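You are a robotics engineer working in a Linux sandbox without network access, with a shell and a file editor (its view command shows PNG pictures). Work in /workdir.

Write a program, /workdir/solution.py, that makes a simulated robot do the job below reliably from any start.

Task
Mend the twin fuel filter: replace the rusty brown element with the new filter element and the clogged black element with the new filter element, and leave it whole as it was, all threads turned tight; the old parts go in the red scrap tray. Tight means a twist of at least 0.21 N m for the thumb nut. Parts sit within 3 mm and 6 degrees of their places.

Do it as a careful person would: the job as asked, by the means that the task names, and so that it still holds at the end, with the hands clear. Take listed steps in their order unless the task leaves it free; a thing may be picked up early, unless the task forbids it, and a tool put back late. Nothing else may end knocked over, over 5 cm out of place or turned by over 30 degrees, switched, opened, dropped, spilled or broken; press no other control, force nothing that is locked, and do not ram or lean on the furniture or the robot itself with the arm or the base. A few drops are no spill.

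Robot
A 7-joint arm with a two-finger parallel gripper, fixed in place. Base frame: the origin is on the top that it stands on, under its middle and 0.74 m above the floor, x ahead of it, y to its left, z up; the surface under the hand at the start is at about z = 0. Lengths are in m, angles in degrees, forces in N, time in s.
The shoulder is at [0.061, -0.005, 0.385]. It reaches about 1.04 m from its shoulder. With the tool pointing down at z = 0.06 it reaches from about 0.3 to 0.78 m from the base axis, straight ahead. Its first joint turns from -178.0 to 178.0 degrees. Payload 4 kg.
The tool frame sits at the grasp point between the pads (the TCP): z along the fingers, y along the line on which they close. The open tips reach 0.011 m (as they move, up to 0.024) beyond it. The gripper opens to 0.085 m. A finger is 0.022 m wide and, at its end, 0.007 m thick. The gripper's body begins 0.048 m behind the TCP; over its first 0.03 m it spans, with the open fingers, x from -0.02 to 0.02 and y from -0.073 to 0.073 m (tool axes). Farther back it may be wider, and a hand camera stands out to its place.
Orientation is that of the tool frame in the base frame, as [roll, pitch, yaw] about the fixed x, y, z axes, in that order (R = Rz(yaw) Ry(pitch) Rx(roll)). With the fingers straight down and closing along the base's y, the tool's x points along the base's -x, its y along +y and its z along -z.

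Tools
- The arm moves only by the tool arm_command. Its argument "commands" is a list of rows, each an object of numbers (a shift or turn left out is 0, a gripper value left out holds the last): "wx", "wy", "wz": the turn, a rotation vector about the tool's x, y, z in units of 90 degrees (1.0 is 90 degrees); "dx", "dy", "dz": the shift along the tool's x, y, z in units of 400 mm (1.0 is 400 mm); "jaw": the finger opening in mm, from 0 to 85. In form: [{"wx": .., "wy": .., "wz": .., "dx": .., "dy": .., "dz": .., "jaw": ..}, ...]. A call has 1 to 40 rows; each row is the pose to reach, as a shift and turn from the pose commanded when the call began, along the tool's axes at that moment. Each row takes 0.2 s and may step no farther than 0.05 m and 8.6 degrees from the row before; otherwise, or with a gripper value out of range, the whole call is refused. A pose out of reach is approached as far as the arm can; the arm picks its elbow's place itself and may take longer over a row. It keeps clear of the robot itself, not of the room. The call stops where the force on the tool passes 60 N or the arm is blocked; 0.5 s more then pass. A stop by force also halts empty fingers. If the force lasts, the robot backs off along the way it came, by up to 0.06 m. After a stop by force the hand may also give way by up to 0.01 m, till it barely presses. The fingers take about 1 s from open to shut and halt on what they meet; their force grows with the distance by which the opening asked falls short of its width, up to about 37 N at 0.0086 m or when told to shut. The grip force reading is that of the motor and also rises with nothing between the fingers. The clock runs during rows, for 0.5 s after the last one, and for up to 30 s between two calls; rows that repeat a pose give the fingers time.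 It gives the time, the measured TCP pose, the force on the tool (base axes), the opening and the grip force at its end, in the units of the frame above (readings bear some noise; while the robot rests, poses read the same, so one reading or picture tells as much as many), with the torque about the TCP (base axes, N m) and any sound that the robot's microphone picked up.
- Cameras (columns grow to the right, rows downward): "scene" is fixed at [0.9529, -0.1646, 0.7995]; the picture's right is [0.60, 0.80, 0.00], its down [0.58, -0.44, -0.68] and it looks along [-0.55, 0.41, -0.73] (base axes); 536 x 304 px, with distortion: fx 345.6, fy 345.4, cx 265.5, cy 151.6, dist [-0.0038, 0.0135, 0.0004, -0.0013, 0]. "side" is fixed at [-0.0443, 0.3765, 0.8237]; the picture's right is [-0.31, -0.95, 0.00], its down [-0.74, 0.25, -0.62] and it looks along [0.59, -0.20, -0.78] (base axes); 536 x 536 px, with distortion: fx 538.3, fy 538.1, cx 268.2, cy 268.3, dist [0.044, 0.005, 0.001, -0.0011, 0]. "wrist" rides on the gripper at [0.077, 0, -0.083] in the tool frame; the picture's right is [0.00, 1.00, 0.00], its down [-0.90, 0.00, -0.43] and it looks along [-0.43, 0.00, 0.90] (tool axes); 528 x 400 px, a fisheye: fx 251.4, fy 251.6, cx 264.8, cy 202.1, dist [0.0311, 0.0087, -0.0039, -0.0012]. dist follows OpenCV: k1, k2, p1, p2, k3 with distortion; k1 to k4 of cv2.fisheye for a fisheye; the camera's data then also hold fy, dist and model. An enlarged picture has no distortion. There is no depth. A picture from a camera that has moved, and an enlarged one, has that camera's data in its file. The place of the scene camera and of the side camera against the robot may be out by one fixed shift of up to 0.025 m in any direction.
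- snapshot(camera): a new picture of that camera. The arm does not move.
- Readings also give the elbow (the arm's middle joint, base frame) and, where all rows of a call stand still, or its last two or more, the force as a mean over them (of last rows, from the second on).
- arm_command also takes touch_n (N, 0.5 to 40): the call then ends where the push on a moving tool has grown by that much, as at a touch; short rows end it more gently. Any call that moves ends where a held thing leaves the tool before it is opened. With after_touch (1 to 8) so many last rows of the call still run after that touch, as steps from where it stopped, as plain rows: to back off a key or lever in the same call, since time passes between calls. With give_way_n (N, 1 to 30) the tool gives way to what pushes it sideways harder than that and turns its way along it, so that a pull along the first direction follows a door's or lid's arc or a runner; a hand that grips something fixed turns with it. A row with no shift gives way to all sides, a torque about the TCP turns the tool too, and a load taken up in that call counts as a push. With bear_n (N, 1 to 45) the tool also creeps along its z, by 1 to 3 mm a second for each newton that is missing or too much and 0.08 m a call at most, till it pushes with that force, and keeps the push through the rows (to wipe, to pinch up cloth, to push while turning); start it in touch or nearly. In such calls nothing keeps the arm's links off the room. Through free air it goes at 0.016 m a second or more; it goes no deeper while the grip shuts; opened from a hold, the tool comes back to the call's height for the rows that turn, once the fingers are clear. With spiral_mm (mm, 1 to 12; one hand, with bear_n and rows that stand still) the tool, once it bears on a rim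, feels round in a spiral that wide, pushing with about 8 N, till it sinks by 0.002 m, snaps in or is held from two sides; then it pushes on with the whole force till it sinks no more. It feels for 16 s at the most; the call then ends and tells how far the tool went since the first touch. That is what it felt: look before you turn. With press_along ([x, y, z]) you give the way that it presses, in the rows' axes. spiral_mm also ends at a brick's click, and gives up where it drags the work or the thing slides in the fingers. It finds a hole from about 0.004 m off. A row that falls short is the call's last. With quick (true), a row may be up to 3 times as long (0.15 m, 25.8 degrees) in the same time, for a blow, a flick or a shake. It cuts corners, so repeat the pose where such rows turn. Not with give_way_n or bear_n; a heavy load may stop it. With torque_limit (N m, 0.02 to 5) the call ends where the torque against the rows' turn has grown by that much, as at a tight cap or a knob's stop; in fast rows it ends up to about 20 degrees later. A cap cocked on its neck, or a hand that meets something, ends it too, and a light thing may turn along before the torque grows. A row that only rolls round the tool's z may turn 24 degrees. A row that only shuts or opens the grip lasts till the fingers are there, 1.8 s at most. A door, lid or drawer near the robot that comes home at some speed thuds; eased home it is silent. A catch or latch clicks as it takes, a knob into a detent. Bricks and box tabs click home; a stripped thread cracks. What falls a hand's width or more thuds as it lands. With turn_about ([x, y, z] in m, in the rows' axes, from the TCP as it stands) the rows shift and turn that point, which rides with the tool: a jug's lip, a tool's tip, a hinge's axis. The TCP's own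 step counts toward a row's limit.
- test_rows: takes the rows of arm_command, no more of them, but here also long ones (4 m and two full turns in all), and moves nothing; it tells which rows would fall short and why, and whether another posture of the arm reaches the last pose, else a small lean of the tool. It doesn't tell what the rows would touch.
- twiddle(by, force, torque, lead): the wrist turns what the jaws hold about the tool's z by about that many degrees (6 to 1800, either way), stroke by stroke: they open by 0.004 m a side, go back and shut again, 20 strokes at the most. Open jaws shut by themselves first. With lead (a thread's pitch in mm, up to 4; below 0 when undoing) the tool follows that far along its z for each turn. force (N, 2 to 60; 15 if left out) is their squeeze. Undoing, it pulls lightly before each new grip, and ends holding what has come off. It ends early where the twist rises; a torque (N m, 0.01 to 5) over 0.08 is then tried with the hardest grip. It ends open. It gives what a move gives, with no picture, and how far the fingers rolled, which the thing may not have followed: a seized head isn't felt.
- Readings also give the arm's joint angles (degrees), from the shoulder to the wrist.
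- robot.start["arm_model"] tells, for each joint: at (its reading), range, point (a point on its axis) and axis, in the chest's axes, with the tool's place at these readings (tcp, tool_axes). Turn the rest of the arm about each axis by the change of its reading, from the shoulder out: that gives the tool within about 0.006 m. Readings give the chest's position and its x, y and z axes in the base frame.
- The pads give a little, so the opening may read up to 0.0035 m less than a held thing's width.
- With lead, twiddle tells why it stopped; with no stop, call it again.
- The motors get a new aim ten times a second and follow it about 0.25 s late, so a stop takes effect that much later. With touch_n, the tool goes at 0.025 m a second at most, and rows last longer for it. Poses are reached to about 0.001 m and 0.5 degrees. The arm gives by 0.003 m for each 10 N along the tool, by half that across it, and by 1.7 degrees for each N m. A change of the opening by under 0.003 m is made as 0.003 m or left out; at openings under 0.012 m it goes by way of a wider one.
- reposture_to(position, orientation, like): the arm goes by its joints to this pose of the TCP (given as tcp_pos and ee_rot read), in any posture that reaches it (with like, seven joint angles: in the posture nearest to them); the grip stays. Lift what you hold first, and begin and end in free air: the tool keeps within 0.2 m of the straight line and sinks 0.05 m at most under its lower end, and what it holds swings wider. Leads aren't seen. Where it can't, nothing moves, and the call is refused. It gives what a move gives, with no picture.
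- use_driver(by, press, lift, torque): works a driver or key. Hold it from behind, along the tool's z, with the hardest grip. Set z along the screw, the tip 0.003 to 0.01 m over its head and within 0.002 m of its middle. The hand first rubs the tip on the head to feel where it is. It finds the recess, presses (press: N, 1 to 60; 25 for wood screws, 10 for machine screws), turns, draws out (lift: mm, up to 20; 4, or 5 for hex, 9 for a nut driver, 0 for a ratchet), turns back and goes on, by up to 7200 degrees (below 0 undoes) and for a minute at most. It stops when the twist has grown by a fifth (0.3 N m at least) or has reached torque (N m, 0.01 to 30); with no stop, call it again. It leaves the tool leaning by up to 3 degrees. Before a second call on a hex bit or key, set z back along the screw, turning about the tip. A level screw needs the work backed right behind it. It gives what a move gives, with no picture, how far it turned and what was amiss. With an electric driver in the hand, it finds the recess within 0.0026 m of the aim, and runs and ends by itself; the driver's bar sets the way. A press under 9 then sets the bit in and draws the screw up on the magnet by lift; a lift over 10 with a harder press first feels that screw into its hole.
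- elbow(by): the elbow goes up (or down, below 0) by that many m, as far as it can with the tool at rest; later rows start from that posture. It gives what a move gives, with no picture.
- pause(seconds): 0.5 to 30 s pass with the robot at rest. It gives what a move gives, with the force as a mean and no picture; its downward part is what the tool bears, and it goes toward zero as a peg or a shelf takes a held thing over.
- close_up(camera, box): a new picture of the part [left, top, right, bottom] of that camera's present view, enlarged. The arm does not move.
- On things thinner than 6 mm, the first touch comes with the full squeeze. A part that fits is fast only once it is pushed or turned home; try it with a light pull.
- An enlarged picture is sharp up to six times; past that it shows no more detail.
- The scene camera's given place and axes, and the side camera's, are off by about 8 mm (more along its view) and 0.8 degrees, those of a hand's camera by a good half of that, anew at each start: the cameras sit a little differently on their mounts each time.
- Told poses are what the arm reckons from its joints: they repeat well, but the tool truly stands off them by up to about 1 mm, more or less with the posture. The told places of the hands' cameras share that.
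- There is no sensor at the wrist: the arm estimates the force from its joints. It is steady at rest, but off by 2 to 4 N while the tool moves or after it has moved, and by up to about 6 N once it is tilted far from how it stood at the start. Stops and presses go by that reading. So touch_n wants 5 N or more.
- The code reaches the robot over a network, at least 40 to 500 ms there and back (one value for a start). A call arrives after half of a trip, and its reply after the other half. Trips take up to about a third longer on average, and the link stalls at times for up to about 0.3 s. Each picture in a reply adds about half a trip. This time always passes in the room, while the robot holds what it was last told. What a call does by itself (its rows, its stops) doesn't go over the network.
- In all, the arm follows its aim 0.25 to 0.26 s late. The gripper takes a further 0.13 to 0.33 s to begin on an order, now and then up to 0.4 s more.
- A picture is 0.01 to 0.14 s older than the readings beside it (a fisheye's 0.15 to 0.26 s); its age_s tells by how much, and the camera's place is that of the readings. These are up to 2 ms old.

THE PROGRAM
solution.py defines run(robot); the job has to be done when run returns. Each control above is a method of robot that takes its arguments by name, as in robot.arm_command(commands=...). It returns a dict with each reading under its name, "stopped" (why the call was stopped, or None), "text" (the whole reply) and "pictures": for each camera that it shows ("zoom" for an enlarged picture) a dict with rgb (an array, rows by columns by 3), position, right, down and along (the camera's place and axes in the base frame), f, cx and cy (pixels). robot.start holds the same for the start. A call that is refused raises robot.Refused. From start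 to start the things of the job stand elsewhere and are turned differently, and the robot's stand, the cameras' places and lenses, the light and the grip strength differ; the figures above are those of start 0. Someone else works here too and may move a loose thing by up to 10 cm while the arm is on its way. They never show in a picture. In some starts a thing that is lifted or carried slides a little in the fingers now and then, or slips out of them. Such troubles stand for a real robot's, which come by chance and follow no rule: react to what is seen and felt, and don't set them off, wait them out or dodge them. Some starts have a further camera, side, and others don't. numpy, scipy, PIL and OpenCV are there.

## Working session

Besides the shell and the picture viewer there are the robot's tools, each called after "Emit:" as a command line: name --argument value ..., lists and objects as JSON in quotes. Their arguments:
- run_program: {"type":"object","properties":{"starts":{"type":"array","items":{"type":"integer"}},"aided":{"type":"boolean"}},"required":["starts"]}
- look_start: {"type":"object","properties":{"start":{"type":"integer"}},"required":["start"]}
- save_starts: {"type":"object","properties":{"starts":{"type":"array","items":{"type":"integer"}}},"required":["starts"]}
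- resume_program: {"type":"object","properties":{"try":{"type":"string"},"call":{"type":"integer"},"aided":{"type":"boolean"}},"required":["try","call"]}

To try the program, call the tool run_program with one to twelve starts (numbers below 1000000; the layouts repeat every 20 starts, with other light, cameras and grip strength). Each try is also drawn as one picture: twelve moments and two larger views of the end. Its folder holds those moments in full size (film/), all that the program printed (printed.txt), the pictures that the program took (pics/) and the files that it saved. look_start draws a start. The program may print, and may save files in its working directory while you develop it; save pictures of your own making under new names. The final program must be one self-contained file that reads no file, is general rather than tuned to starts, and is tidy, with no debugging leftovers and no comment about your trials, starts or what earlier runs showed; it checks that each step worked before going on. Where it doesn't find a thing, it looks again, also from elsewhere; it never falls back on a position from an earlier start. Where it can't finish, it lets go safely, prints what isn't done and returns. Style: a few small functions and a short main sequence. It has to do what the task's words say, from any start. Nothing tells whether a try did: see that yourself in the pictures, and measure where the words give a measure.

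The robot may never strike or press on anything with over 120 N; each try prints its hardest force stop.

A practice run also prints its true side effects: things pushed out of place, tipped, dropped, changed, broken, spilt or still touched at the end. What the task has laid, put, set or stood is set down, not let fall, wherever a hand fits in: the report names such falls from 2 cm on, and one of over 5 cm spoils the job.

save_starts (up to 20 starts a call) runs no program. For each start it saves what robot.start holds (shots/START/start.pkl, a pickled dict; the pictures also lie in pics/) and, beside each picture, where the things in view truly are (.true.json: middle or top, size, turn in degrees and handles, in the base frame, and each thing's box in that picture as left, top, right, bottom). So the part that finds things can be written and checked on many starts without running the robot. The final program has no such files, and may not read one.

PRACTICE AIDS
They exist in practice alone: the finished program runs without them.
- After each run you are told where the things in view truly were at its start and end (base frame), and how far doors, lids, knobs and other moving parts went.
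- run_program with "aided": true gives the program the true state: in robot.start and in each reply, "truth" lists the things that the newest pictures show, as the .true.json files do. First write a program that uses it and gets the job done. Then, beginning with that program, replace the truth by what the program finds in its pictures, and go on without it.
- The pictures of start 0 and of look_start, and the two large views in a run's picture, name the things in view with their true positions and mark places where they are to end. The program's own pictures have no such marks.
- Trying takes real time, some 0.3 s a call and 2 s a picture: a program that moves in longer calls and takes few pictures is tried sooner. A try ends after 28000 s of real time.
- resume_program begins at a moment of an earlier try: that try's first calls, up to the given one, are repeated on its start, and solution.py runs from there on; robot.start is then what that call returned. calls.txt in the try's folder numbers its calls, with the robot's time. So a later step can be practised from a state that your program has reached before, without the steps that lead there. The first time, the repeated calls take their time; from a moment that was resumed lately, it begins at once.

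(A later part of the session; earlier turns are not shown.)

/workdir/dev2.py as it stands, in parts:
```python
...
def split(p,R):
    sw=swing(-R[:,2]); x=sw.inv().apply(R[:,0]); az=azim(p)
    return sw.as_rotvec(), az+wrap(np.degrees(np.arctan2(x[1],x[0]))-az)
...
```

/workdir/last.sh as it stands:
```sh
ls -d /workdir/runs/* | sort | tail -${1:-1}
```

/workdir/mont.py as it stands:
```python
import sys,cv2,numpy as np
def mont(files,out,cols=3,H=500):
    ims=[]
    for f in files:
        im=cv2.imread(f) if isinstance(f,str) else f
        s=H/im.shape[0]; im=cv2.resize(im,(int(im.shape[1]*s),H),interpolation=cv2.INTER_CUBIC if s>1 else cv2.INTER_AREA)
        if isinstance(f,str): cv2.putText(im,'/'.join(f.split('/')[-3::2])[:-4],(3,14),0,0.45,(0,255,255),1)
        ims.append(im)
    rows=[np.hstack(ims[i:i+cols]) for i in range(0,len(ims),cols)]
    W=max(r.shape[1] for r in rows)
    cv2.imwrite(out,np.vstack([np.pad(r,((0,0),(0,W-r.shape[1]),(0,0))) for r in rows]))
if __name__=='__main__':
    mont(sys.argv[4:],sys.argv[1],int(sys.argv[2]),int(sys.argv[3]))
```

Emit:
run_program --starts '[1,2,3,6,8,9]' --aided true

```text
start 1: the program ran to its end; ended at 64 s after 33 calls; force stops 0; side effects: none; picture: runs/005_start1/film.png
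truly, at the start (base frame, m): clamp bar middle [0.48, 0.205, 0.155], turned 0.0 degrees; new filter element middle [0.222, 0.25, 0.044], turned 70.0 degrees; filter bowl middle [0.434, 0.205, 0.134], turned 0.0 degrees; new filter element middle [0.225, 0.377, 0.042], turned -89.0 degrees; filter bowl middle [0.526, 0.205, 0.134], turned 0.0 degrees; thumb nut middle [0.434, 0.205, 0.167], turned 0.0 degrees; thumb nut middle [0.526, 0.205, 0.167], turned 0.0 degrees; rusty brown element middle [0.434, 0.205, 0.094], turned 0.0 degrees; clogged black element middle [0.526, 0.205, 0.094], turned 0.0 degrees; scrap top [0.725, 0.28, 0.016], turned 0.0 degrees; twin filter head middle [0.48, 0.205, 0.095], turned 0.0 degrees; filter board middle [0.48, 0.245, 0.007], turned 0.0 degrees
truly, at the end (base frame, m): clamp bar middle [0.48, 0.205, 0.155], turned 0.0 degrees; new filter element middle [0.481, 0.044, 0.03], turned -79.0 degrees; filter bowl middle [0.434, 0.205, 0.134], turned 0.0 degrees; new filter element middle [0.58, 0.044, 0.03], turned 121.0 degrees; filter bowl middle [0.526, 0.205, 0.134], turned 0.0 degrees; thumb nut middle [0.434, 0.205, 0.167], turned 0.0 degrees; thumb nut middle [0.526, 0.205, 0.167], turned 0.0 degrees; rusty brown element middle [0.434, 0.205, 0.094], turned 0.0 degrees; clogged black element middle [0.526, 0.205, 0.094], turned 0.0 degrees; scrap top [0.725, 0.28, 0.016], turned 0.0 degrees; twin filter head middle [0.48, 0.205, 0.095], turned 0.0 degrees; filter board middle [0.48, 0.245, 0.007], turned 0.0 degrees; red scrap tray middle [0.725, 0.28, 0.026], turned 0.0 degrees
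 force on the tool changed by as much as was asked; the commanded pose now lies on the row's line, as far along as the tool got
      T new filter element [0.48, 0.044, 0.03] in tool [ 1.5  1.3 18.5] tilt 0 yaw -79.0
#20 40.8s/41 JAW 75 | p[480.4, 45.9, 48.4] r[-180.0, 0.2, -59.8] F[-0.2, -0.4, 1.1] Tz0.12 w74.9 g0.0 q3,7=5,-55
      T new filter element [0.481, 0.044, 0.03] in tool [ 2.   0.4 18.4] tilt 0 yaw -79.0
#21 42.5s/42 GO  5r [480.0, 45.0, 260.0]  | p[479.2, 44.5, 260.3] r[-179.9, 0.2, -59.8] F[1.0, 0.1, -1.0] Tz0.06 w74.9 g0.1 q3,7=12,-59
#22 47.8s/45 GO  23r [225.0, 377.0, 140.0]  | p[225.7, 378.4, 138.6] r[179.8, 0.1, 89.6] F[0.5, 0.6, 0.4] Tz0.04 w84.7 g0.0 q3,7=-22,-1
      T new filter element [0.225, 0.377, 0.042] in tool [-1.2 -1.  96.6] tilt 0 yaw -89.0
#25 49.3s/47 GO  3r [225.0, 377.0, 60.0]  | p[225.3, 377.5, 59.4] r[179.9, 0.1, 90.0] F[0.0, -0.8, 0.3] Tz0.13 w74.9 g0.0 q3,7=-14,-6
#26 51.4s/53 JAW 0 | p[225.7, 377.0, 59.7] r[179.8, 0.0, 89.6] F[-0.3, -0.5, 1.0] Tz0.11 w55.9 g39.8 q3,7=-14,-6
      T new filter element [0.226, 0.377, 0.042] in tool [ 0.   0.2 17.7] tilt 0 yaw -89.0
#27 53.2s/55 GO  5r [225.0, 377.0, 270.0]  | p[225.0, 376.4, 270.1] r[179.8, 0.0, 89.6] F[-0.3, -0.1, -1.5] Tz0.08 w55.9 g40.8 q3,7=-31,7
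      T new filter element [0.225, 0.376, 0.252] in tool [-0.4 -0.1 18.1] tilt 0 yaw -89.0
      T new filter element [0.225, 0.376, 0.252] in tool [-0.4 -0.1 18.1] tilt 0 yaw -89.0
#29 59.0s/62 GO  25r [580.0, 45.0, 56.0]  | p[581.0, 45.4, 55.5] r[-179.8, 0.0, -59.8] F[-0.9, -0.5, 0.3] Tz0.05 w55.9 g40.2 q3,7=8,-56
      T new filter element [0.581, 0.044, 0.038] in tool [ 1.2  0.8 17.5] tilt 0 yaw 121.0
      T new filter element [0.581, 0.044, 0.038] in tool [ 1.2  0.8 17.5] tilt 0 yaw 121.0
#31 60.6s/64 GO  1r [580.0, 45.0, 40.0] {'touch_n': 6} | p[581.5, 45.2, 47.9] r[-179.9, 0.0, -59.8] F[-1.3, 0.0, 1.5] Tz0.02 w55.9 g40.3 q3,7=8,-55 stopped in row 1: the force on the tool changed by as much as was asked; the commanded pose now lies on the row's line, as far along as the tool got
      T new filter element [0.581, 0.044, 0.03] in tool [ 0.8  1.1 17.9] tilt 0 yaw 121.0
#32 62.0s/65 JAW 75 | p[580.0, 45.6, 47.7] r[-179.9, 0.0, -59.8] F[-0.5, 0.0, 0.8] Tz0.16 w75.1 g0.1 q3,7=8,-55
      T new filter element [0.58, 0.044, 0.03] in tool [ 1.4  0.8 17.7] tilt 0 yaw 121.0
#33 64.4s/67 GO  5r [580.0, 45.0, 260.0]  | p[579.3, 45.6, 259.1] r[-180.0, 0.0, -59.8] F[-0.8, 0.0, -0.8] Tz0.08 w75.1 g0.1 q3,7=12,-58
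REAL 1798953436

start 2: the program ran to its end; ended at 58 s after 33 calls; force stops 0; side effects: none; picture: runs/005_start2/film.png
truly, at the start (base frame, m): clamp bar middle [0.484, -0.124, 0.155], turned -45.0 degrees; new filter element middle [0.315, 0.18, 0.042], turned 132.0 degrees; filter bowl middle [0.452, -0.091, 0.134], turned -45.0 degrees; new filter element middle [0.449, 0.108, 0.042], turned -57.0 degrees; filter bowl middle [0.517, -0.156, 0.134], turned -45.0 degrees; thumb nut middle [0.452, -0.091, 0.167], turned -45.0 degrees; thumb nut middle [0.517, -0.156, 0.167], turned -45.0 degrees; rusty brown element middle [0.452, -0.091, 0.094], turned -45.0 degrees; clogged black element middle [0.517, -0.156, 0.094], turned -45.0 degrees; scrap top [0.711, -0.244, 0.016], turned -45.0 degrees
truly, at the end (base frame, m): clamp bar middle [0.484, -0.124, 0.155], turned -45.0 degrees; new filter element middle [0.37, -0.238, 0.03], turned -19.0 degrees; filter bowl middle [0.452, -0.091, 0.134], turned -45.0 degrees; new filter element middle [0.44, -0.307, 0.03], turned 154.0 degrees; filter bowl middle [0.517, -0.156, 0.134], turned -45.0 degrees; thumb nut middle [0.452, -0.091, 0.167], turned -45.0 degrees; thumb nut middle [0.517, -0.156, 0.167], turned -45.0 degrees; rusty brown element middle [0.452, -0.091, 0.094], turned -45.0 degrees; clogged black element middle [0.517, -0.156, 0.094], turned -45.0 degrees; scrap top [0.711, -0.244, 0.016], turned -45.0 degrees; twin filter head middle [0.484, -0.124, 0.095], turned -45.0 degrees; filter board middle [0.513, -0.096, 0.007], turned -45.0 degrees; red scrap tray middle [0.711, -0.244, 0.026], turned -45.0 degrees
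 by as much as was asked; the commanded pose now lies on the row's line, as far along as the tool got
      T new filter element [0.37, -0.238, 0.03] in tool [ 0.6  0.4 18.2] tilt 0 yaw -19.0
#20 34.8s/38 JAW 75 | p[370.6, -237.5, 48.1] r[-179.9, 0.1, -104.9] F[-0.1, -0.7, -0.2] Tz0.0 w74.7 g0.0 q3,7=4,-54
      T new filter element [0.37, -0.238, 0.03] in tool [ 0.7  0.5 18.1] tilt 0 yaw -19.0
#21 36.5s/39 GO  5r [370.9, -237.1, 260.0]  | p[369.5, -238.3, 260.1] r[-179.7, 0.1, -104.9] F[2.2, -1.1, 0.0] Tz0.01 w74.7 g0.0 q3,7=14,-60
#22 41.7s/42 GO  23r [449.0, 108.0, 140.0]  | p[450.7, 107.4, 140.9] r[-179.9, 0.0, 44.9] F[-0.2, -0.6, -0.7] Tz0.08 w84.7 g0.1 q3,7=-20,8
      T new filter element [0.449, 0.108, 0.042] in tool [-0.8 -1.5 98.9] tilt 0 yaw -57.0
#25 43.2s/44 GO  3r [449.0, 108.0, 60.0]  | p[449.2, 108.1, 59.4] r[-179.9, 0.0, 44.8] F[0.0, 1.1, 0.8] Tz0.13 w74.7 g0.0 q3,7=-12,3
#26 45.1s/50 JAW 0 | p[449.2, 108.2, 59.9] r[-180.0, -0.1, 44.9] F[0.2, 0.9, 1.0] Tz0.12 w54.8 g39.9 q3,7=-12,3
      T new filter element [0.449, 0.108, 0.042] in tool [-0.3  0.  17.9] tilt 0 yaw -56.0
#27 46.9s/53 GO  5r [449.0, 108.0, 270.0]  | p[449.0, 107.2, 270.4] r[-179.9, 0.0, 44.9] F[1.9, 0.5, -1.2] Tz0.06 w54.8 g40.0 q3,7=-30,15
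      T new filter element [0.449, 0.107, 0.253] in tool [-0.1  0.2 17.4] tilt 0 yaw -56.0
      T new filter element [0.449, 0.107, 0.253] in tool [-0.1  0.2 17.4] tilt 0 yaw -56.0
#29 52.7s/60 GO  25r [441.6, -307.8, 56.0]  | p[440.5, -308.1, 55.4] r[180.0, -0.1, -105.2] F[0.8, 0.0, -0.2] Tz0.07 w54.8 g40.0 q3,7=9,-54
      T new filter element [0.44, -0.308, 0.037] in tool [ 0.   0.5 18.4] tilt 0 yaw 153.0
      T new filter element [0.44, -0.308, 0.037] in tool [ 0.   0.5 18.4] tilt 0 yaw 153.0
#31 54.2s/63 GO  1r [441.6, -307.8, 40.0] {'touch_n': 6} | p[440.9, -307.3, 48.1] r[179.9, 0.0, -105.1] F[-0.6, 1.0, 0.1] Tz0.12 w54.8 g40.2 q3,7=9,-54 stopped in row 1: the force on the tool changed by as much as was asked; the commanded pose now lies on the row's line, as far along as the tool got
      T new filter element [0.44, -0.307, 0.03] in tool [-0.1  0.9 18.1] tilt 0 yaw 154.0
#32 55.4s/64 JAW 75 | p[440.9, -307.4, 48.1] r[179.9, 0.0, -105.1] F[-0.4, 0.9, -0.3] Tz0.13 w75.1 g0.0 q3,7=9,-54
      T new filter element [0.44, -0.307, 0.03] in tool [-0.2  0.9 18.1] tilt 0 yaw 154.0
#33 57.8s/65 GO  5r [441.6, -307.8, 260.0]  | p[441.7, -308.2, 259.7] r[179.9, 0.0, -105.1] F[0.3, -0.4, -0.1] Tz0.08 w75.1 g0.1 q3,7=16,-58
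REAL 1798953434

start 3: the program ran to its end; ended at 47 s after 24 calls; force stops 0; side effects: none; picture: runs/005_start3/film.png
truly, at the start (base frame, m): clamp bar middle [0.43, 0.255, 0.155], turned 0.0 degrees; new filter element middle [0.196, 0.341, 0.043], turned -38.0 degrees; filter bowl middle [0.384, 0.255, 0.134], turned 0.0 degrees; new filter element middle [0.361, 0.445, 0.038], turned -153.0 degrees; filter bowl middle [0.476, 0.255, 0.134], turned 0.0 degrees; thumb nut middle [0.384, 0.255, 0.167], turned 0.0 degrees; thumb nut middle [0.476, 0.255, 0.167], turned 0.0 degrees; rusty brown element middle [0.384, 0.255, 0.094], turned 0.0 degrees; clogged black element middle [0.476, 0.255, 0.094], turned 0.0 degrees; scrap top [0.675, 0.33, 0.016], turned 0.0 degrees; twin filter head middle [0.43, 0.255, 0.095], turned 0.0 degrees; filter board middle [0.43, 0.295, 0.007], turned 0.0 degrees
truly, at the end (base frame, m): clamp bar middle [0.43, 0.255, 0.155], turned 0.0 degrees; new filter element middle [0.43, 0.094, 0.03], turned 174.0 degrees; filter bowl middle [0.384, 0.255, 0.134], turned 0.0 degrees; new filter element middle [0.361, 0.445, 0.038], turned -153.0 degrees; filter bowl middle [0.476, 0.255, 0.134], turned 0.0 degrees; thumb nut middle [0.384, 0.255, 0.167], turned 0.0 degrees; thumb nut middle [0.476, 0.255, 0.167], turned 0.0 degrees; rusty brown element middle [0.384, 0.255, 0.094], turned 0.0 degrees; clogged black element middle [0.476, 0.255, 0.094], turned 0.0 degrees; scrap top [0.675, 0.33, 0.016], turned 0.0 degrees; leaflet middle [0.431, 0.608, 0.133], turned -1.0 degrees; filter board middle [0.43, 0.295, 0.007], turned 0.0 degrees; twin filter head middle [0.43, 0.255, 0.095], turned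 0.0 degrees; red scrap tray middle [0.675, 0.33, 0.026], turned 0.0 degrees
, -0.8, 1.0] Tz-0.01 w85.3 g0.0 q3,7=-0,-33
#6 15.3s/11 GO  11r [430.0, 265.0, 230.0]  | p[429.5, 264.8, 230.2] r[179.8, 0.3, 80.1] F[0.4, 1.0, 0.0] Tz0.0 w85.3 g0.0 q3,7=-22,30
#8 20.2s/14 GO  20r [430.0, 245.0, 230.0]  | p[429.4, 244.8, 229.9] r[-179.9, 0.2, -70.0] F[1.1, 0.5, 0.4] Tz-0.07 w85.3 g0.1 q3,7=18,-92
#10 26.0s/17 GO  25r [196.0, 341.0, 140.0]  | p[195.9, 341.7, 139.9] r[-179.7, 0.1, 90.0] F[0.4, -0.3, 0.4] Tz-0.02 w85.3 g0.0 q3,7=-18,0
      T new filter element [0.196, 0.341, 0.043] in tool [-0.5  0.6 96.9] tilt 2 yaw -38.0
#13 27.6s/20 GO  3r [196.0, 341.0, 61.0]  | p[196.7, 341.4, 61.3] r[-179.7, 0.1, 89.9] F[0.5, -0.3, -0.4] Tz-0.1 w75.2 g0.1 q3,7=-9,-4
#14 29.7s/26 JAW 0 | p[196.8, 341.1, 61.5] r[-179.8, 0.0, 90.0] F[0.3, -0.2, -0.1] Tz-0.07 w55.5 g33.2 q3,7=-9,-4
      T new filter element [0.197, 0.342, 0.043] in tool [ 0.9  0.3 18.5] tilt 2 yaw -37.0
#15 31.4s/29 GO  5r [196.0, 341.0, 270.0]  | p[195.8, 340.6, 270.6] r[-179.8, 0.0, 90.0] F[0.8, 0.5, -0.2] Tz-0.05 w55.5 g33.2 q3,7=-28,9
      T new filter element [0.196, 0.341, 0.252] in tool [ 0.4  0.3 18.6] tilt 2 yaw -37.0
      T new filter element [0.196, 0.341, 0.252] in tool [ 0.4  0.3 18.6] tilt 2 yaw -37.0
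#17 37.2s/36 GO  25r [430.0, 95.0, 56.0]  | p[429.9, 94.5, 56.1] r[-179.7, -0.1, -60.0] F[0.7, -0.1, 0.8] Tz-0.09 w55.5 g32.6 q3,7=4,-60
      T new filter element [0.43, 0.093, 0.038] in tool [ 1.3  0.8 18.1] tilt 2 yaw 173.0
      T new filter element [0.43, 0.093, 0.037] in tool [ 1.3  0.8 19.1] tilt 2 yaw 173.0
#19 38.7s/38 GO  1r [430.0, 95.0, 40.0] {'touch_n': 6} | p[430.0, 95.5, 48.7] r[-179.7, -0.1, -59.9] F[0.4, 0.3, -0.4] Tz-0.14 w55.3 g33.1 q3,7=4,-60 stopped in row 1: the force on the tool changed by as much as was asked; the commanded pose now lies on the row's line, as far along as the tool got
      T new filter element [0.43, 0.094, 0.03] in tool [ 1.3  0.9 18.7] tilt 0 yaw 173.0
#20 39.9s/39 JAW 75 | p[429.8, 95.5, 49.7] r[-179.7, -0.1, -59.9] F[0.2, 0.1, 0.2] Tz-0.12 w75.5 g0.1 q3,7=4,-60
      T new filter element [0.43, 0.094, 0.03] in tool [ 1.4  0.7 19.7] tilt 0 yaw 174.0
#21 41.7s/40 GO  5r [430.0, 95.0, 260.0]  | p[429.8, 94.6, 260.4] r[-179.6, -0.1, -59.8] F[1.4, 0.5, -0.2] Tz-0.04 w75.5 g0.1 q3,7=15,-67
#22 47.0s/43 GO  23r [361.0, 445.0, 140.0]  | p[362.3, 445.5, 140.0] r[-179.9, 0.0, 89.7] F[1.2, 0.0, 0.3] Tz-0.13 w85.3 g0.0 q3,7=-21,18
      T new filter element [0.361, 0.445, 0.038] in tool [ -0.5  -1.1 102. ] tilt 23 yaw -153.0
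REAL 1798953414

start 6: the program ran to its end; ended at 61 s after 33 calls; force stops 0; side effects: none; picture: runs/005_start6/film.png
truly, at the start (base frame, m): clamp bar middle [0.48, 0.205, 0.155], turned 0.0 degrees; new filter element middle [0.243, 0.246, 0.044], turned -80.0 degrees; filter bowl middle [0.434, 0.205, 0.134], turned 0.0 degrees; new filter element middle [0.327, 0.258, 0.044], turned 100.0 degrees; filter bowl middle [0.526, 0.205, 0.134], turned 0.0 degrees; thumb nut middle [0.434, 0.205, 0.167], turned 0.0 degrees; thumb nut middle [0.526, 0.205, 0.167], turned 0.0 degrees; rusty brown element middle [0.434, 0.205, 0.094], turned 0.0 degrees; clogged black element middle [0.526, 0.205, 0.094], turned 0.0 degrees; scrap top [0.725, 0.28, 0.016], turned 0.0 degrees
truly, at the end (base frame, m): clamp bar middle [0.48, 0.205, 0.155], turned 0.0 degrees; new filter element middle [0.48, 0.045, 0.03], turned 130.0 degrees; filter bowl middle [0.434, 0.205, 0.134], turned 0.0 degrees; new filter element middle [0.581, 0.045, 0.03], turned -49.0 degrees; filter bowl middle [0.526, 0.205, 0.134], turned 0.0 degrees; thumb nut middle [0.434, 0.205, 0.167], turned 0.0 degrees; thumb nut middle [0.526, 0.205, 0.167], turned 0.0 degrees; rusty brown element middle [0.434, 0.205, 0.094], turned 0.0 degrees; clogged black element middle [0.526, 0.205, 0.094], turned 0.0 degrees; scrap top [0.725, 0.28, 0.016], turned 0.0 degrees; twin filter head middle [0.48, 0.205, 0.095], turned 0.0 degrees; filter board middle [0.48, 0.245, 0.007], turned 0.0 degrees; red scrap tray middle [0.725, 0.28, 0.026], turned 0.0 degrees
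ce on the tool changed by as much as was asked; the commanded pose now lies on the row's line, as far along as the tool got
      T new filter element [0.48, 0.045, 0.03] in tool [-0.1  0.1 18.2] tilt 0 yaw 130.0
#20 38.2s/41 JAW 75 | p[480.1, 44.9, 48.1] r[-179.9, 0.1, -59.9] F[-0.3, 0.6, 2.5] Tz0.11 w75.1 g0.1 q3,7=6,-51
      T new filter element [0.48, 0.045, 0.03] in tool [-0.1  0.1 18.1] tilt 0 yaw 130.0
#21 39.8s/41 GO  5r [480.0, 45.0, 260.0]  | p[479.2, 45.7, 260.5] r[-179.8, 0.2, -59.9] F[-0.7, 1.3, -1.2] Tz-0.09 w75.1 g0.1 q3,7=16,-58
#22 45.0s/44 GO  23r [327.0, 258.0, 140.0]  | p[327.0, 258.4, 138.8] r[-179.9, 0.3, 89.8] F[-3.0, 0.4, 1.1] Tz0.09 w85.1 g0.0 q3,7=-17,24
      T new filter element [0.327, 0.258, 0.044] in tool [ 0.1  0.2 94.8] tilt 0 yaw 100.0
#25 46.4s/46 GO  3r [327.0, 258.0, 62.0]  | p[327.3, 257.9, 61.5] r[-179.9, 0.4, 89.7] F[-0.2, 2.0, 0.1] Tz0.18 w75.1 g0.0 q3,7=-9,20
#26 48.5s/52 JAW 0 | p[327.1, 257.8, 61.5] r[-180.0, 0.4, 89.7] F[-1.3, 0.6, 0.8] Tz0.14 w54.8 g39.9 q3,7=-9,20
      T new filter element [0.327, 0.258, 0.044] in tool [ 0.3 -0.1 17.5] tilt 0 yaw 101.0
#27 50.3s/55 GO  5r [327.0, 258.0, 270.0]  | p[327.0, 257.1, 270.5] r[-179.9, 0.3, 89.7] F[-1.9, 1.2, -1.4] Tz-0.02 w54.8 g40.1 q3,7=-27,33
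      T new filter element [0.327, 0.257, 0.253] in tool [-0.   0.  17.5] tilt 0 yaw 101.0
      T new filter element [0.327, 0.257, 0.253] in tool [-0.   0.  17.5] tilt 0 yaw 101.0
#29 56.0s/63 GO  25r [580.0, 45.0, 56.0]  | p[580.5, 46.3, 54.8] r[-179.9, 0.0, -59.7] F[-2.4, 1.7, 0.4] Tz0.04 w54.8 g40.2 q3,7=10,-53
      T new filter element [0.58, 0.046, 0.037] in tool [ 0.   0.6 17.8] tilt 0 yaw -49.0
      T new filter element [0.58, 0.046, 0.037] in tool [ 0.   0.6 17.8] tilt 0 yaw -49.0
#31 57.5s/65 GO  1r [580.0, 45.0, 40.0] {'touch_n': 6} | p[581.1, 45.6, 48.0] r[-179.9, 0.1, -59.6] F[-1.0, 3.8, 1.2] Tz0.03 w54.8 g40.3 q3,7=10,-52 stopped in row 1: the force on the tool changed by as much as was asked; the commanded pose now lies on the row's line, as far along as the tool got
      T new filter element [0.581, 0.045, 0.03] in tool [ 0.5  0.4 18. ] tilt 0 yaw -49.0
#32 58.7s/66 JAW 75 | p[581.1, 45.6, 48.0] r[-179.9, 0.1, -59.6] F[-0.7, 3.7, 0.7] Tz0.02 w75.1 g0.0 q3,7=10,-52
      T new filter element [0.581, 0.045, 0.03] in tool [ 0.5  0.4 18. ] tilt 0 yaw -49.0
#33 61.0s/67 GO  5r [580.0, 45.0, 260.0]  | p[579.5, 44.8, 259.5] r[-179.9, 0.1, -59.6] F[-3.5, 1.9, -0.7] Tz0.05 w75.1 g0.0 q3,7=15,-56
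REAL 1798953448

start 8: the program ran to its end; ended at 50 s after 24 calls; force stops 0; side effects: none; picture: runs/005_start8/film.png
truly, at the start (base frame, m): clamp bar middle [0.484, -0.124, 0.155], turned -45.0 degrees; new filter element middle [0.33, 0.035, 0.044], turned -52.0 degrees; filter bowl middle [0.452, -0.091, 0.134], turned -45.0 degrees; new filter element middle [0.377, 0.252, 0.038], turned 146.0 degrees; filter bowl middle [0.517, -0.156, 0.134], turned -45.0 degrees; thumb nut middle [0.452, -0.091, 0.167], turned -45.0 degrees; thumb nut middle [0.517, -0.156, 0.167], turned -45.0 degrees; rusty brown element middle [0.452, -0.091, 0.094], turned -45.0 degrees; clogged black element middle [0.517, -0.156, 0.094], turned -45.0 degrees; scrap top [0.711, -0.244, 0.016], turned -45.0 degrees; twin filter head middle [0.484, -0.124, 0.095], turned -45.0 degrees; filter board middle [0.513, -0.096, 0.007], turned -45.0 degrees
truly, at the end (base frame, m): clamp bar middle [0.484, -0.124, 0.155], turned -45.0 degrees; new filter element middle [0.372, -0.237, 0.03], turned 158.0 degrees; filter bowl middle [0.452, -0.091, 0.134], turned -45.0 degrees; new filter element middle [0.377, 0.252, 0.038], turned 146.0 degrees; filter bowl middle [0.517, -0.156, 0.134], turned -45.0 degrees; thumb nut middle [0.452, -0.091, 0.167], turned -45.0 degrees; thumb nut middle [0.517, -0.156, 0.167], turned -45.0 degrees; rusty brown element middle [0.452, -0.091, 0.094], turned -45.0 degrees; clogged black element middle [0.517, -0.156, 0.094], turned -45.0 degrees; scrap top [0.711, -0.244, 0.016], turned -45.0 degrees; filter board middle [0.513, -0.096, 0.007], turned -45.0 degrees; twin filter head middle [0.484, -0.124, 0.095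], turned -45.0 degrees
9 w85.3 g0.1 q3,7=-4,-30
#6 12.7s/10 GO  11r [491.1, -116.9, 230.0]  | p[491.5, -116.2, 230.1] r[180.0, -0.2, 35.5] F[-0.2, -0.7, -0.4] Tz0.09 w85.3 g0.0 q3,7=-25,35
#8 18.1s/14 GO  20r [476.9, -131.1, 230.0]  | p[477.1, -130.3, 230.4] r[-179.9, 0.1, -115.1] F[-0.4, -1.1, 0.5] Tz0.09 w85.3 g0.0 q3,7=16,-88
#10 24.6s/18 GO  25r [330.0, 35.0, 140.0]  | p[328.9, 35.5, 140.1] r[180.0, 0.1, 45.0] F[-1.7, -1.1, 0.3] Tz0.01 w85.3 g0.0 q3,7=-12,13
      T new filter element [0.33, 0.035, 0.044] in tool [ 0.6  1.1 96.1] tilt 0 yaw -52.0
#13 27.2s/21 GO  3r [330.0, 35.0, 62.0]  | p[330.2, 35.4, 61.7] r[-179.8, 0.1, 45.0] F[-0.2, -0.7, 0.7] Tz0.04 w75.3 g0.0 q3,7=3,10
#14 29.5s/27 JAW 0 | p[330.0, 35.3, 62.3] r[-179.9, 0.1, 45.0] F[-0.9, 0.2, 0.5] Tz0.12 w55.6 g39.8 q3,7=3,10
      T new filter element [0.33, 0.035, 0.044] in tool [-0.2  0.2 18.3] tilt 0 yaw -52.0
#15 31.5s/32 GO  5r [330.0, 35.0, 270.0]  | p[329.6, 34.6, 270.2] r[-179.9, 0.2, 44.9] F[-1.0, -0.2, -0.8] Tz0.1 w55.6 g39.6 q3,7=-30,31
      T new filter element [0.33, 0.035, 0.252] in tool [ 0.6  0.  18.2] tilt 0 yaw -52.0
      T new filter element [0.33, 0.035, 0.252] in tool [ 0.6  0.  18.2] tilt 0 yaw -52.0
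#17 38.0s/40 GO  25r [370.9, -237.1, 56.0]  | p[371.3, -236.9, 55.1] r[-179.9, 0.1, -104.8] F[0.0, -1.1, -1.3] Tz0.05 w55.6 g39.2 q3,7=4,-57
      T new filter element [0.371, -0.237, 0.037] in tool [ 0.2  0.3 18.1] tilt 0 yaw 158.0
      T new filter element [0.371, -0.236, 0.037] in tool [-0.8  0.6 18.1] tilt 0 yaw 158.0
#19 40.1s/43 GO  1r [370.9, -237.1, 40.0] {'touch_n': 6} | p[371.7, -237.1, 48.2] r[-179.9, 0.1, -104.8] F[-1.1, 0.5, 1.6] Tz0.16 w55.6 g39.9 q3,7=3,-57 stopped in row 1: the force on the tool changed by as much as was asked; the commanded pose now lies on the row's line, as far along as the tool got
      T new filter element [0.372, -0.237, 0.03] in tool [-0.1 -0.2 18.2] tilt 0 yaw 158.0
#20 41.5s/44 JAW 75 | p[371.7, -237.0, 48.1] r[-179.9, 0.1, -104.7] F[-1.2, 0.6, 1.2] Tz0.15 w75.6 g0.1 q3,7=3,-57
      T new filter element [0.372, -0.237, 0.03] in tool [-0.  -0.3 18.1] tilt 0 yaw 158.0
#21 43.5s/45 GO  5r [370.9, -237.1, 260.0]  | p[369.8, -236.4, 260.9] r[-179.8, 0.1, -104.7] F[0.5, -0.9, -0.7] Tz0.22 w75.6 g0.0 q3,7=12,-61
#22 49.1s/48 GO  23r [377.0, 252.0, 140.0]  | p[378.8, 251.2, 139.7] r[180.0, 0.3, 44.9] F[-0.8, -0.3, -0.3] Tz0.35 w85.3 g0.0 q3,7=-25,-20
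      T new filter element [0.377, 0.252, 0.038] in tool [ -0.2  -1.8 101.7] tilt 23 yaw 146.0
REAL 1798953432

start 9: the program ran to its end; ended at 73 s after 33 calls; force stops 0; side effects: none; picture: runs/005_start9/film.png
truly, at the start (base frame, m): clamp bar middle [0.48, 0.205, 0.155], turned 0.0 degrees; new filter element middle [0.538, 0.309, 0.042], turned 154.0 degrees; filter bowl middle [0.434, 0.205, 0.134], turned 0.0 degrees; new filter element middle [0.269, 0.231, 0.044], turned 39.0 degrees; filter bowl middle [0.526, 0.205, 0.134], turned 0.0 degrees; thumb nut middle [0.434, 0.205, 0.167], turned 0.0 degrees; thumb nut middle [0.526, 0.205, 0.167], turned 0.0 degrees; rusty brown element middle [0.434, 0.205, 0.094], turned 0.0 degrees; clogged black element middle [0.526, 0.205, 0.094], turned 0.0 degrees; scrap top [0.725, 0.28, 0.016], turned 0.0 degrees; twin filter head middle [0.48, 0.205, 0.095], turned 0.0 degrees; filter board middle [0.48, 0.245, 0.007], turned 0.0 degrees
truly, at the end (base frame, m): clamp bar middle [0.48, 0.205, 0.155], turned 0.0 degrees; new filter element middle [0.481, 0.044, 0.03], turned 4.0 degrees; filter bowl middle [0.434, 0.205, 0.134], turned 0.0 degrees; new filter element middle [0.3, 0.154, 0.044], turned 40.0 degrees; filter bowl middle [0.526, 0.205, 0.134], turned 0.0 degrees; thumb nut middle [0.434, 0.205, 0.167], turned 0.0 degrees; thumb nut middle [0.526, 0.205, 0.167], turned 0.0 degrees; rusty brown element middle [0.434, 0.205, 0.094], turned 0.0 degrees; clogged black element middle [0.526, 0.205, 0.094], turned 0.0 degrees; scrap top [0.725, 0.28, 0.016], turned 0.0 degrees; twin filter head middle [0.48, 0.205, 0.095], turned 0.0 degrees; filter board middle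 [0.48, 0.245, 0.007], turned 0.0 degrees; red scrap tray middle [0.725, 0.28, 0.026], turned 0.0 degrees
480.0, 45.0, 40.0] {'touch_n': 6} | p[480.6, 45.2, 48.2] r[-179.9, 0.0, -59.7] F[-0.6, 0.4, 1.2] Tz-0.02 w55.9 g35.1 q3,7=7,-50 stopped in row 1: the force on the tool changed by as much as was asked; the commanded pose now lies on the row's line, as far along as the tool got
      T new filter element [0.481, 0.044, 0.03] in tool [ 1.2  0.3 18.2] tilt 0 yaw 4.0
#20 46.6s/45 JAW 75 | p[480.1, 46.0, 49.2] r[-179.9, 0.0, -59.7] F[-0.1, 0.4, 0.6] Tz-0.13 w74.8 g0.3 q3,7=7,-50
      T new filter element [0.481, 0.044, 0.03] in tool [ 2.2  0.3 19.2] tilt 0 yaw 4.0
#21 48.4s/46 GO  5r [480.0, 45.0, 260.0]  | p[480.4, 45.0, 261.5] r[-179.7, 0.0, -59.7] F[-0.8, 0.6, 0.0] Tz-0.11 w74.8 g0.0 q3,7=16,-57
#22 54.0s/49 GO  23r [269.0, 231.0, 140.0]  | p[268.9, 231.5, 140.8] r[-179.6, 0.1, 89.8] F[-0.3, 0.8, 2.0] Tz0.03 w84.8 g0.0 q3,7=-14,21
      T new filter element [0.269, 0.231, 0.044] in tool [-0.3  0.8 96.8] tilt 0 yaw 39.0
#25 56.2s/54 GO  3r [269.0, 231.0, 62.0]  | p[269.3, 231.6, 62.8] r[-179.6, 0.1, 89.8] F[0.8, -0.7, 1.2] Tz-0.07 w74.8 g0.0 q3,7=-3,16
#26 58.4s/55 JAW 0 | p[269.2, 231.7, 63.2] r[-179.7, 0.1, 89.8] F[0.3, -0.7, 0.1] Tz0.03 w0.0 g28.5 q3,7=-3,16
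      T new filter element [0.3, 0.154, 0.044] in tool [-77.6  31.2  19.2] tilt 0 yaw 40.0
#27 60.3s/57 GO  5r [269.0, 231.0, 270.0]  | p[268.3, 231.3, 270.5] r[180.0, 0.0, 89.7] F[-0.7, -0.2, 0.0] Tz0.06 w0.0 g27.9 q3,7=-28,32
      T new filter element [0.3, 0.154, 0.044] in tool [-77.1  32.1 226.5] tilt 0 yaw 40.0
      T new filter element [0.3, 0.154, 0.044] in tool [-77.1  32.1 226.5] tilt 0 yaw 40.0
#29 66.5s/62 GO  25r [580.0, 45.0, 56.0]  | p[579.1, 44.3, 54.8] r[179.9, 0.2, -60.2] F[-0.1, 0.8, 0.7] Tz0.01 w0.0 g27.6 q3,7=10,-53
      T new filter element [0.481, 0.044, 0.03] in tool [-48.4  85.2  25.1] tilt 0 yaw 4.0
      T new filter element [0.481, 0.044, 0.03] in tool [-48.4  85.2  25.1] tilt 0 yaw 4.0
#31 68.4s/64 GO  1r [580.0, 45.0, 40.0] {'touch_n': 6} | p[579.8, 45.4, 39.3] r[-180.0, 0.2, -60.2] F[0.5, -0.2, -0.5] Tz0.03 w0.0 g28.3 q3,7=10,-53
      T new filter element [0.481, 0.044, 0.03] in tool [-47.9  86.4   9.5] tilt 0 yaw 4.0
#32 70.6s/65 JAW 75 | p[579.9, 45.4, 39.7] r[180.0, 0.1, -60.1] F[0.6, -0.2, -0.5] Tz0.05 w75.7 g0.1 q3,7=10,-53
      T new filter element [0.481, 0.044, 0.03] in tool [-48.1  86.4   9.8] tilt 0 yaw 4.0
#33 73.1s/67 GO  5r [580.0, 45.0, 260.0]  | p[580.3, 44.9, 259.6] r[-180.0, 0.1, -60.2] F[0.1, 0.1, -1.5] Tz-0.04 w75.7 g0.0 q3,7=15,-57
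REAL 1798953436
```

```bash
cd /workdir; for d in $(sh last.sh 6); do echo $d $(grep REAL $d/printed.txt); done; cat $(sh last.sh)/printed.txt | cut -c1-230
```

```text
/workdir/runs/005_start1 REAL 1798953369 REAL 1798953436
/workdir/runs/005_start2 REAL 1798953369 REAL 1798953434
/workdir/runs/005_start3 REAL 1798953369 REAL 1798953414
/workdir/runs/005_start6 REAL 1798953381 REAL 1798953448
/workdir/runs/005_start8 REAL 1798953382 REAL 1798953432
/workdir/runs/005_start9 REAL 1798953369 REAL 1798953436
REAL 1798953369
#0 0.0s/0 start | p[423.2, 42.9, 387.8] r[180.0, 0.1, 180.0] F[-0.1, 0.0, 0.0] Tz0.02 w85.2 g0.1 q3,7=-73,148
#1 10.0s/5 reposture_to  | p[399.7, 234.7, 399.9] r[180.0, 0.1, 0.2] F[0.6, -0.3, -0.2] Tz-0.06 w85.2 g0.0 q3,7=-2,-35
#4 13.5s/9 GO  5r [500.0, 205.0, 230.0]  | p[500.1, 205.5, 231.2] r[-180.0, -0.2, -0.2] F[0.2, -0.1, 0.7] Tz-0.08 w85.2 g0.0 q3,7=-0,-25
#6 17.6s/12 GO  11r [480.0, 215.0, 230.0]  | p[480.2, 215.4, 230.4] r[179.9, -0.2, 80.0] F[-0.3, 0.5, -0.3] Tz-0.02 w85.2 g0.0 q3,7=-22,39
#8 22.8s/15 GO  20r [480.0, 195.0, 230.0]  | p[479.9, 195.4, 229.6] r[179.9, -0.1, -70.2] F[-0.6, -0.4, -0.2] Tz-0.12 w85.2 g0.0 q3,7=18,-84
#10 29.0s/19 GO  25r [538.0, 309.0, 140.0]  | p[538.8, 309.0, 140.1] r[-180.0, 0.2, 90.0] F[0.3, -0.4, -0.3] Tz-0.12 w85.2 g0.1 q3,7=-20,43
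      T new filter element [0.538, 0.309, 0.042] in tool [ 0.3 -0.8 98.1] tilt 0 yaw 154.0
#13 31.3s/22 GO  3r [538.0, 309.0, 60.0]  | p[537.6, 309.0, 59.6] r[-180.0, 0.2, 90.0] F[0.7, -0.6, 1.3] Tz-0.05 w75.1 g0.1 q3,7=-18,41
#14 33.6s/29 JAW 0 | p[537.8, 308.4, 60.3] r[179.9, 0.2, 90.0] F[0.8, -0.6, 1.3] Tz-0.05 w55.9 g35.3 q3,7=-18,41
      T new filter element [0.538, 0.309, 0.042] in tool [ 0.7  0.2 18.3] tilt 0 yaw 154.0
#15 36.1s/33 GO  5r [538.0, 309.0, 270.0]  | p[538.5, 307.2, 268.7] r[179.9, 0.2, 89.9] F[1.5, 0.8, -1.3] Tz-0.04 w55.9 g35.5 q3,7=-23,46
      T new filter element [0.539, 0.308, 0.251] in tool [ 0.9  0.5 17.7] tilt 0 yaw 154.0
      T new filter element [0.539, 0.308, 0.251] in tool [ 0.9  0.5 17.7] tilt 0 yaw 154.0
#17 42.4s/40 GO  25r [480.0, 45.0, 56.0]  | p[480.1, 45.1, 55.1] r[-179.9, 0.1, -59.7] F[-0.1, -0.2, 0.2] Tz-0.03 w55.9 g35.2 q3,7=7,-50
      T new filter element [0.48, 0.044, 0.037] in tool [ 0.9  0.7 18.1] tilt 0 yaw 4.0
      T new filter element [0.48, 0.044, 0.037] in tool [ 0.9  0.7 18.1] tilt 0 yaw 4.0
#19 44.3s/43 GO  1r [480.0, 45.0, 40.0] {'touch_n': 6} | p[480.6, 45.2, 48.2] r[-179.9, 0.0, -59.7] F[-0.6, 0.4, 1.2] Tz-0.02 w55.9 g35.1 q3,7=7,-50 stopped in row 1: the force on the tool changed by as much as was asked; the comm
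      T new filter element [0.481, 0.044, 0.03] in tool [ 1.2  0.3 18.2] tilt 0 yaw 4.0
#20 46.6s/45 JAW 75 | p[480.1, 46.0, 49.2] r[-179.9, 0.0, -59.7] F[-0.1, 0.4, 0.6] Tz-0.13 w74.8 g0.3 q3,7=7,-50
      T new filter element [0.481, 0.044, 0.03] in tool [ 2.2  0.3 19.2] tilt 0 yaw 4.0
#21 48.4s/46 GO  5r [480.0, 45.0, 260.0]  | p[480.4, 45.0, 261.5] r[-179.7, 0.0, -59.7] F[-0.8, 0.6, 0.0] Tz-0.11 w74.8 g0.0 q3,7=16,-57
#22 54.0s/49 GO  23r [269.0, 231.0, 140.0]  | p[268.9, 231.5, 140.8] r[-179.6, 0.1, 89.8] F[-0.3, 0.8, 2.0] Tz0.03 w84.8 g0.0 q3,7=-14,21
      T new filter element [0.269, 0.231, 0.044] in tool [-0.3  0.8 96.8] tilt 0 yaw 39.0
#25 56.2s/54 GO  3r [269.0, 231.0, 62.0]  | p[269.3, 231.6, 62.8] r[-179.6, 0.1, 89.8] F[0.8, -0.7, 1.2] Tz-0.07 w74.8 g0.0 q3,7=-3,16
#26 58.4s/55 JAW 0 | p[269.2, 231.7, 63.2] r[-179.7, 0.1, 89.8] F[0.3, -0.7, 0.1] Tz0.03 w0.0 g28.5 q3,7=-3,16
      T new filter element [0.3, 0.154, 0.044] in tool [-77.6  31.2  19.2] tilt 0 yaw 40.0
#27 60.3s/57 GO  5r [269.0, 231.0, 270.0]  | p[268.3, 231.3, 270.5] r[180.0, 0.0, 89.7] F[-0.7, -0.2, 0.0] Tz0.06 w0.0 g27.9 q3,7=-28,32
      T new filter element [0.3, 0.154, 0.044] in tool [-77.1  32.1 226.5] tilt 0 yaw 40.0
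      T new filter element [0.3, 0.154, 0.044] in tool [-77.1  32.1 226.5] tilt 0 yaw 40.0
#29 66.5s/62 GO  25r [580.0, 45.0, 56.0]  | p[579.1, 44.3, 54.8] r[179.9, 0.2, -60.2] F[-0.1, 0.8, 0.7] Tz0.01 w0.0 g27.6 q3,7=10,-53
      T new filter element [0.481, 0.044, 0.03] in tool [-48.4  85.2  25.1] tilt 0 yaw 4.0
      T new filter element [0.481, 0.044, 0.03] in tool [-48.4  85.2  25.1] tilt 0 yaw 4.0
#31 68.4s/64 GO  1r [580.0, 45.0, 40.0] {'touch_n': 6} | p[579.8, 45.4, 39.3] r[-180.0, 0.2, -60.2] F[0.5, -0.2, -0.5] Tz0.03 w0.0 g28.3 q3,7=10,-53
      T new filter element [0.481, 0.044, 0.03] in tool [-47.9  86.4   9.5] tilt 0 yaw 4.0
#32 70.6s/65 JAW 75 | p[579.9, 45.4, 39.7] r[180.0, 0.1, -60.1] F[0.6, -0.2, -0.5] Tz0.05 w75.7 g0.1 q3,7=10,-53
      T new filter element [0.481, 0.044, 0.03] in tool [-48.1  86.4   9.8] tilt 0 yaw 4.0
#33 73.1s/67 GO  5r [580.0, 45.0, 260.0]  | p[580.3, 44.9, 259.6] r[-180.0, 0.1, -60.2] F[0.1, 0.1, -1.5] Tz-0.04 w75.7 g0.0 q3,7=15,-57
REAL 1798953436
```

```bash
cd /workdir && cat > pv.py <<'EOF'
import sys,pickle,glob,cv2,numpy as np
from mont import mont
def load(f): return pickle.load(open(f,'rb'))
def im(f):
    i=load(f)['rgb'][:,:,::-1].copy(); cv2.putText(i,f.split('/')[-2].split('_')[1][5:]+' '+f.split('/')[-1][1:-4],(3,20),0,0.7,(0,255,255),2); return i
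if __name__=='__main__':
    mont([im(f) for f in sys.argv[3:]],'my/a.png',int(sys.argv[1]),int(sys.argv[2]))
EOF
python3 pv.py 6 320 $(for s in 1 2 3 6 8; do ls runs/005_start$s/v*{surveyz,cal0,cal1,cal2,elz1,hand0}.pkl; done)
```

```text
(no output)
```

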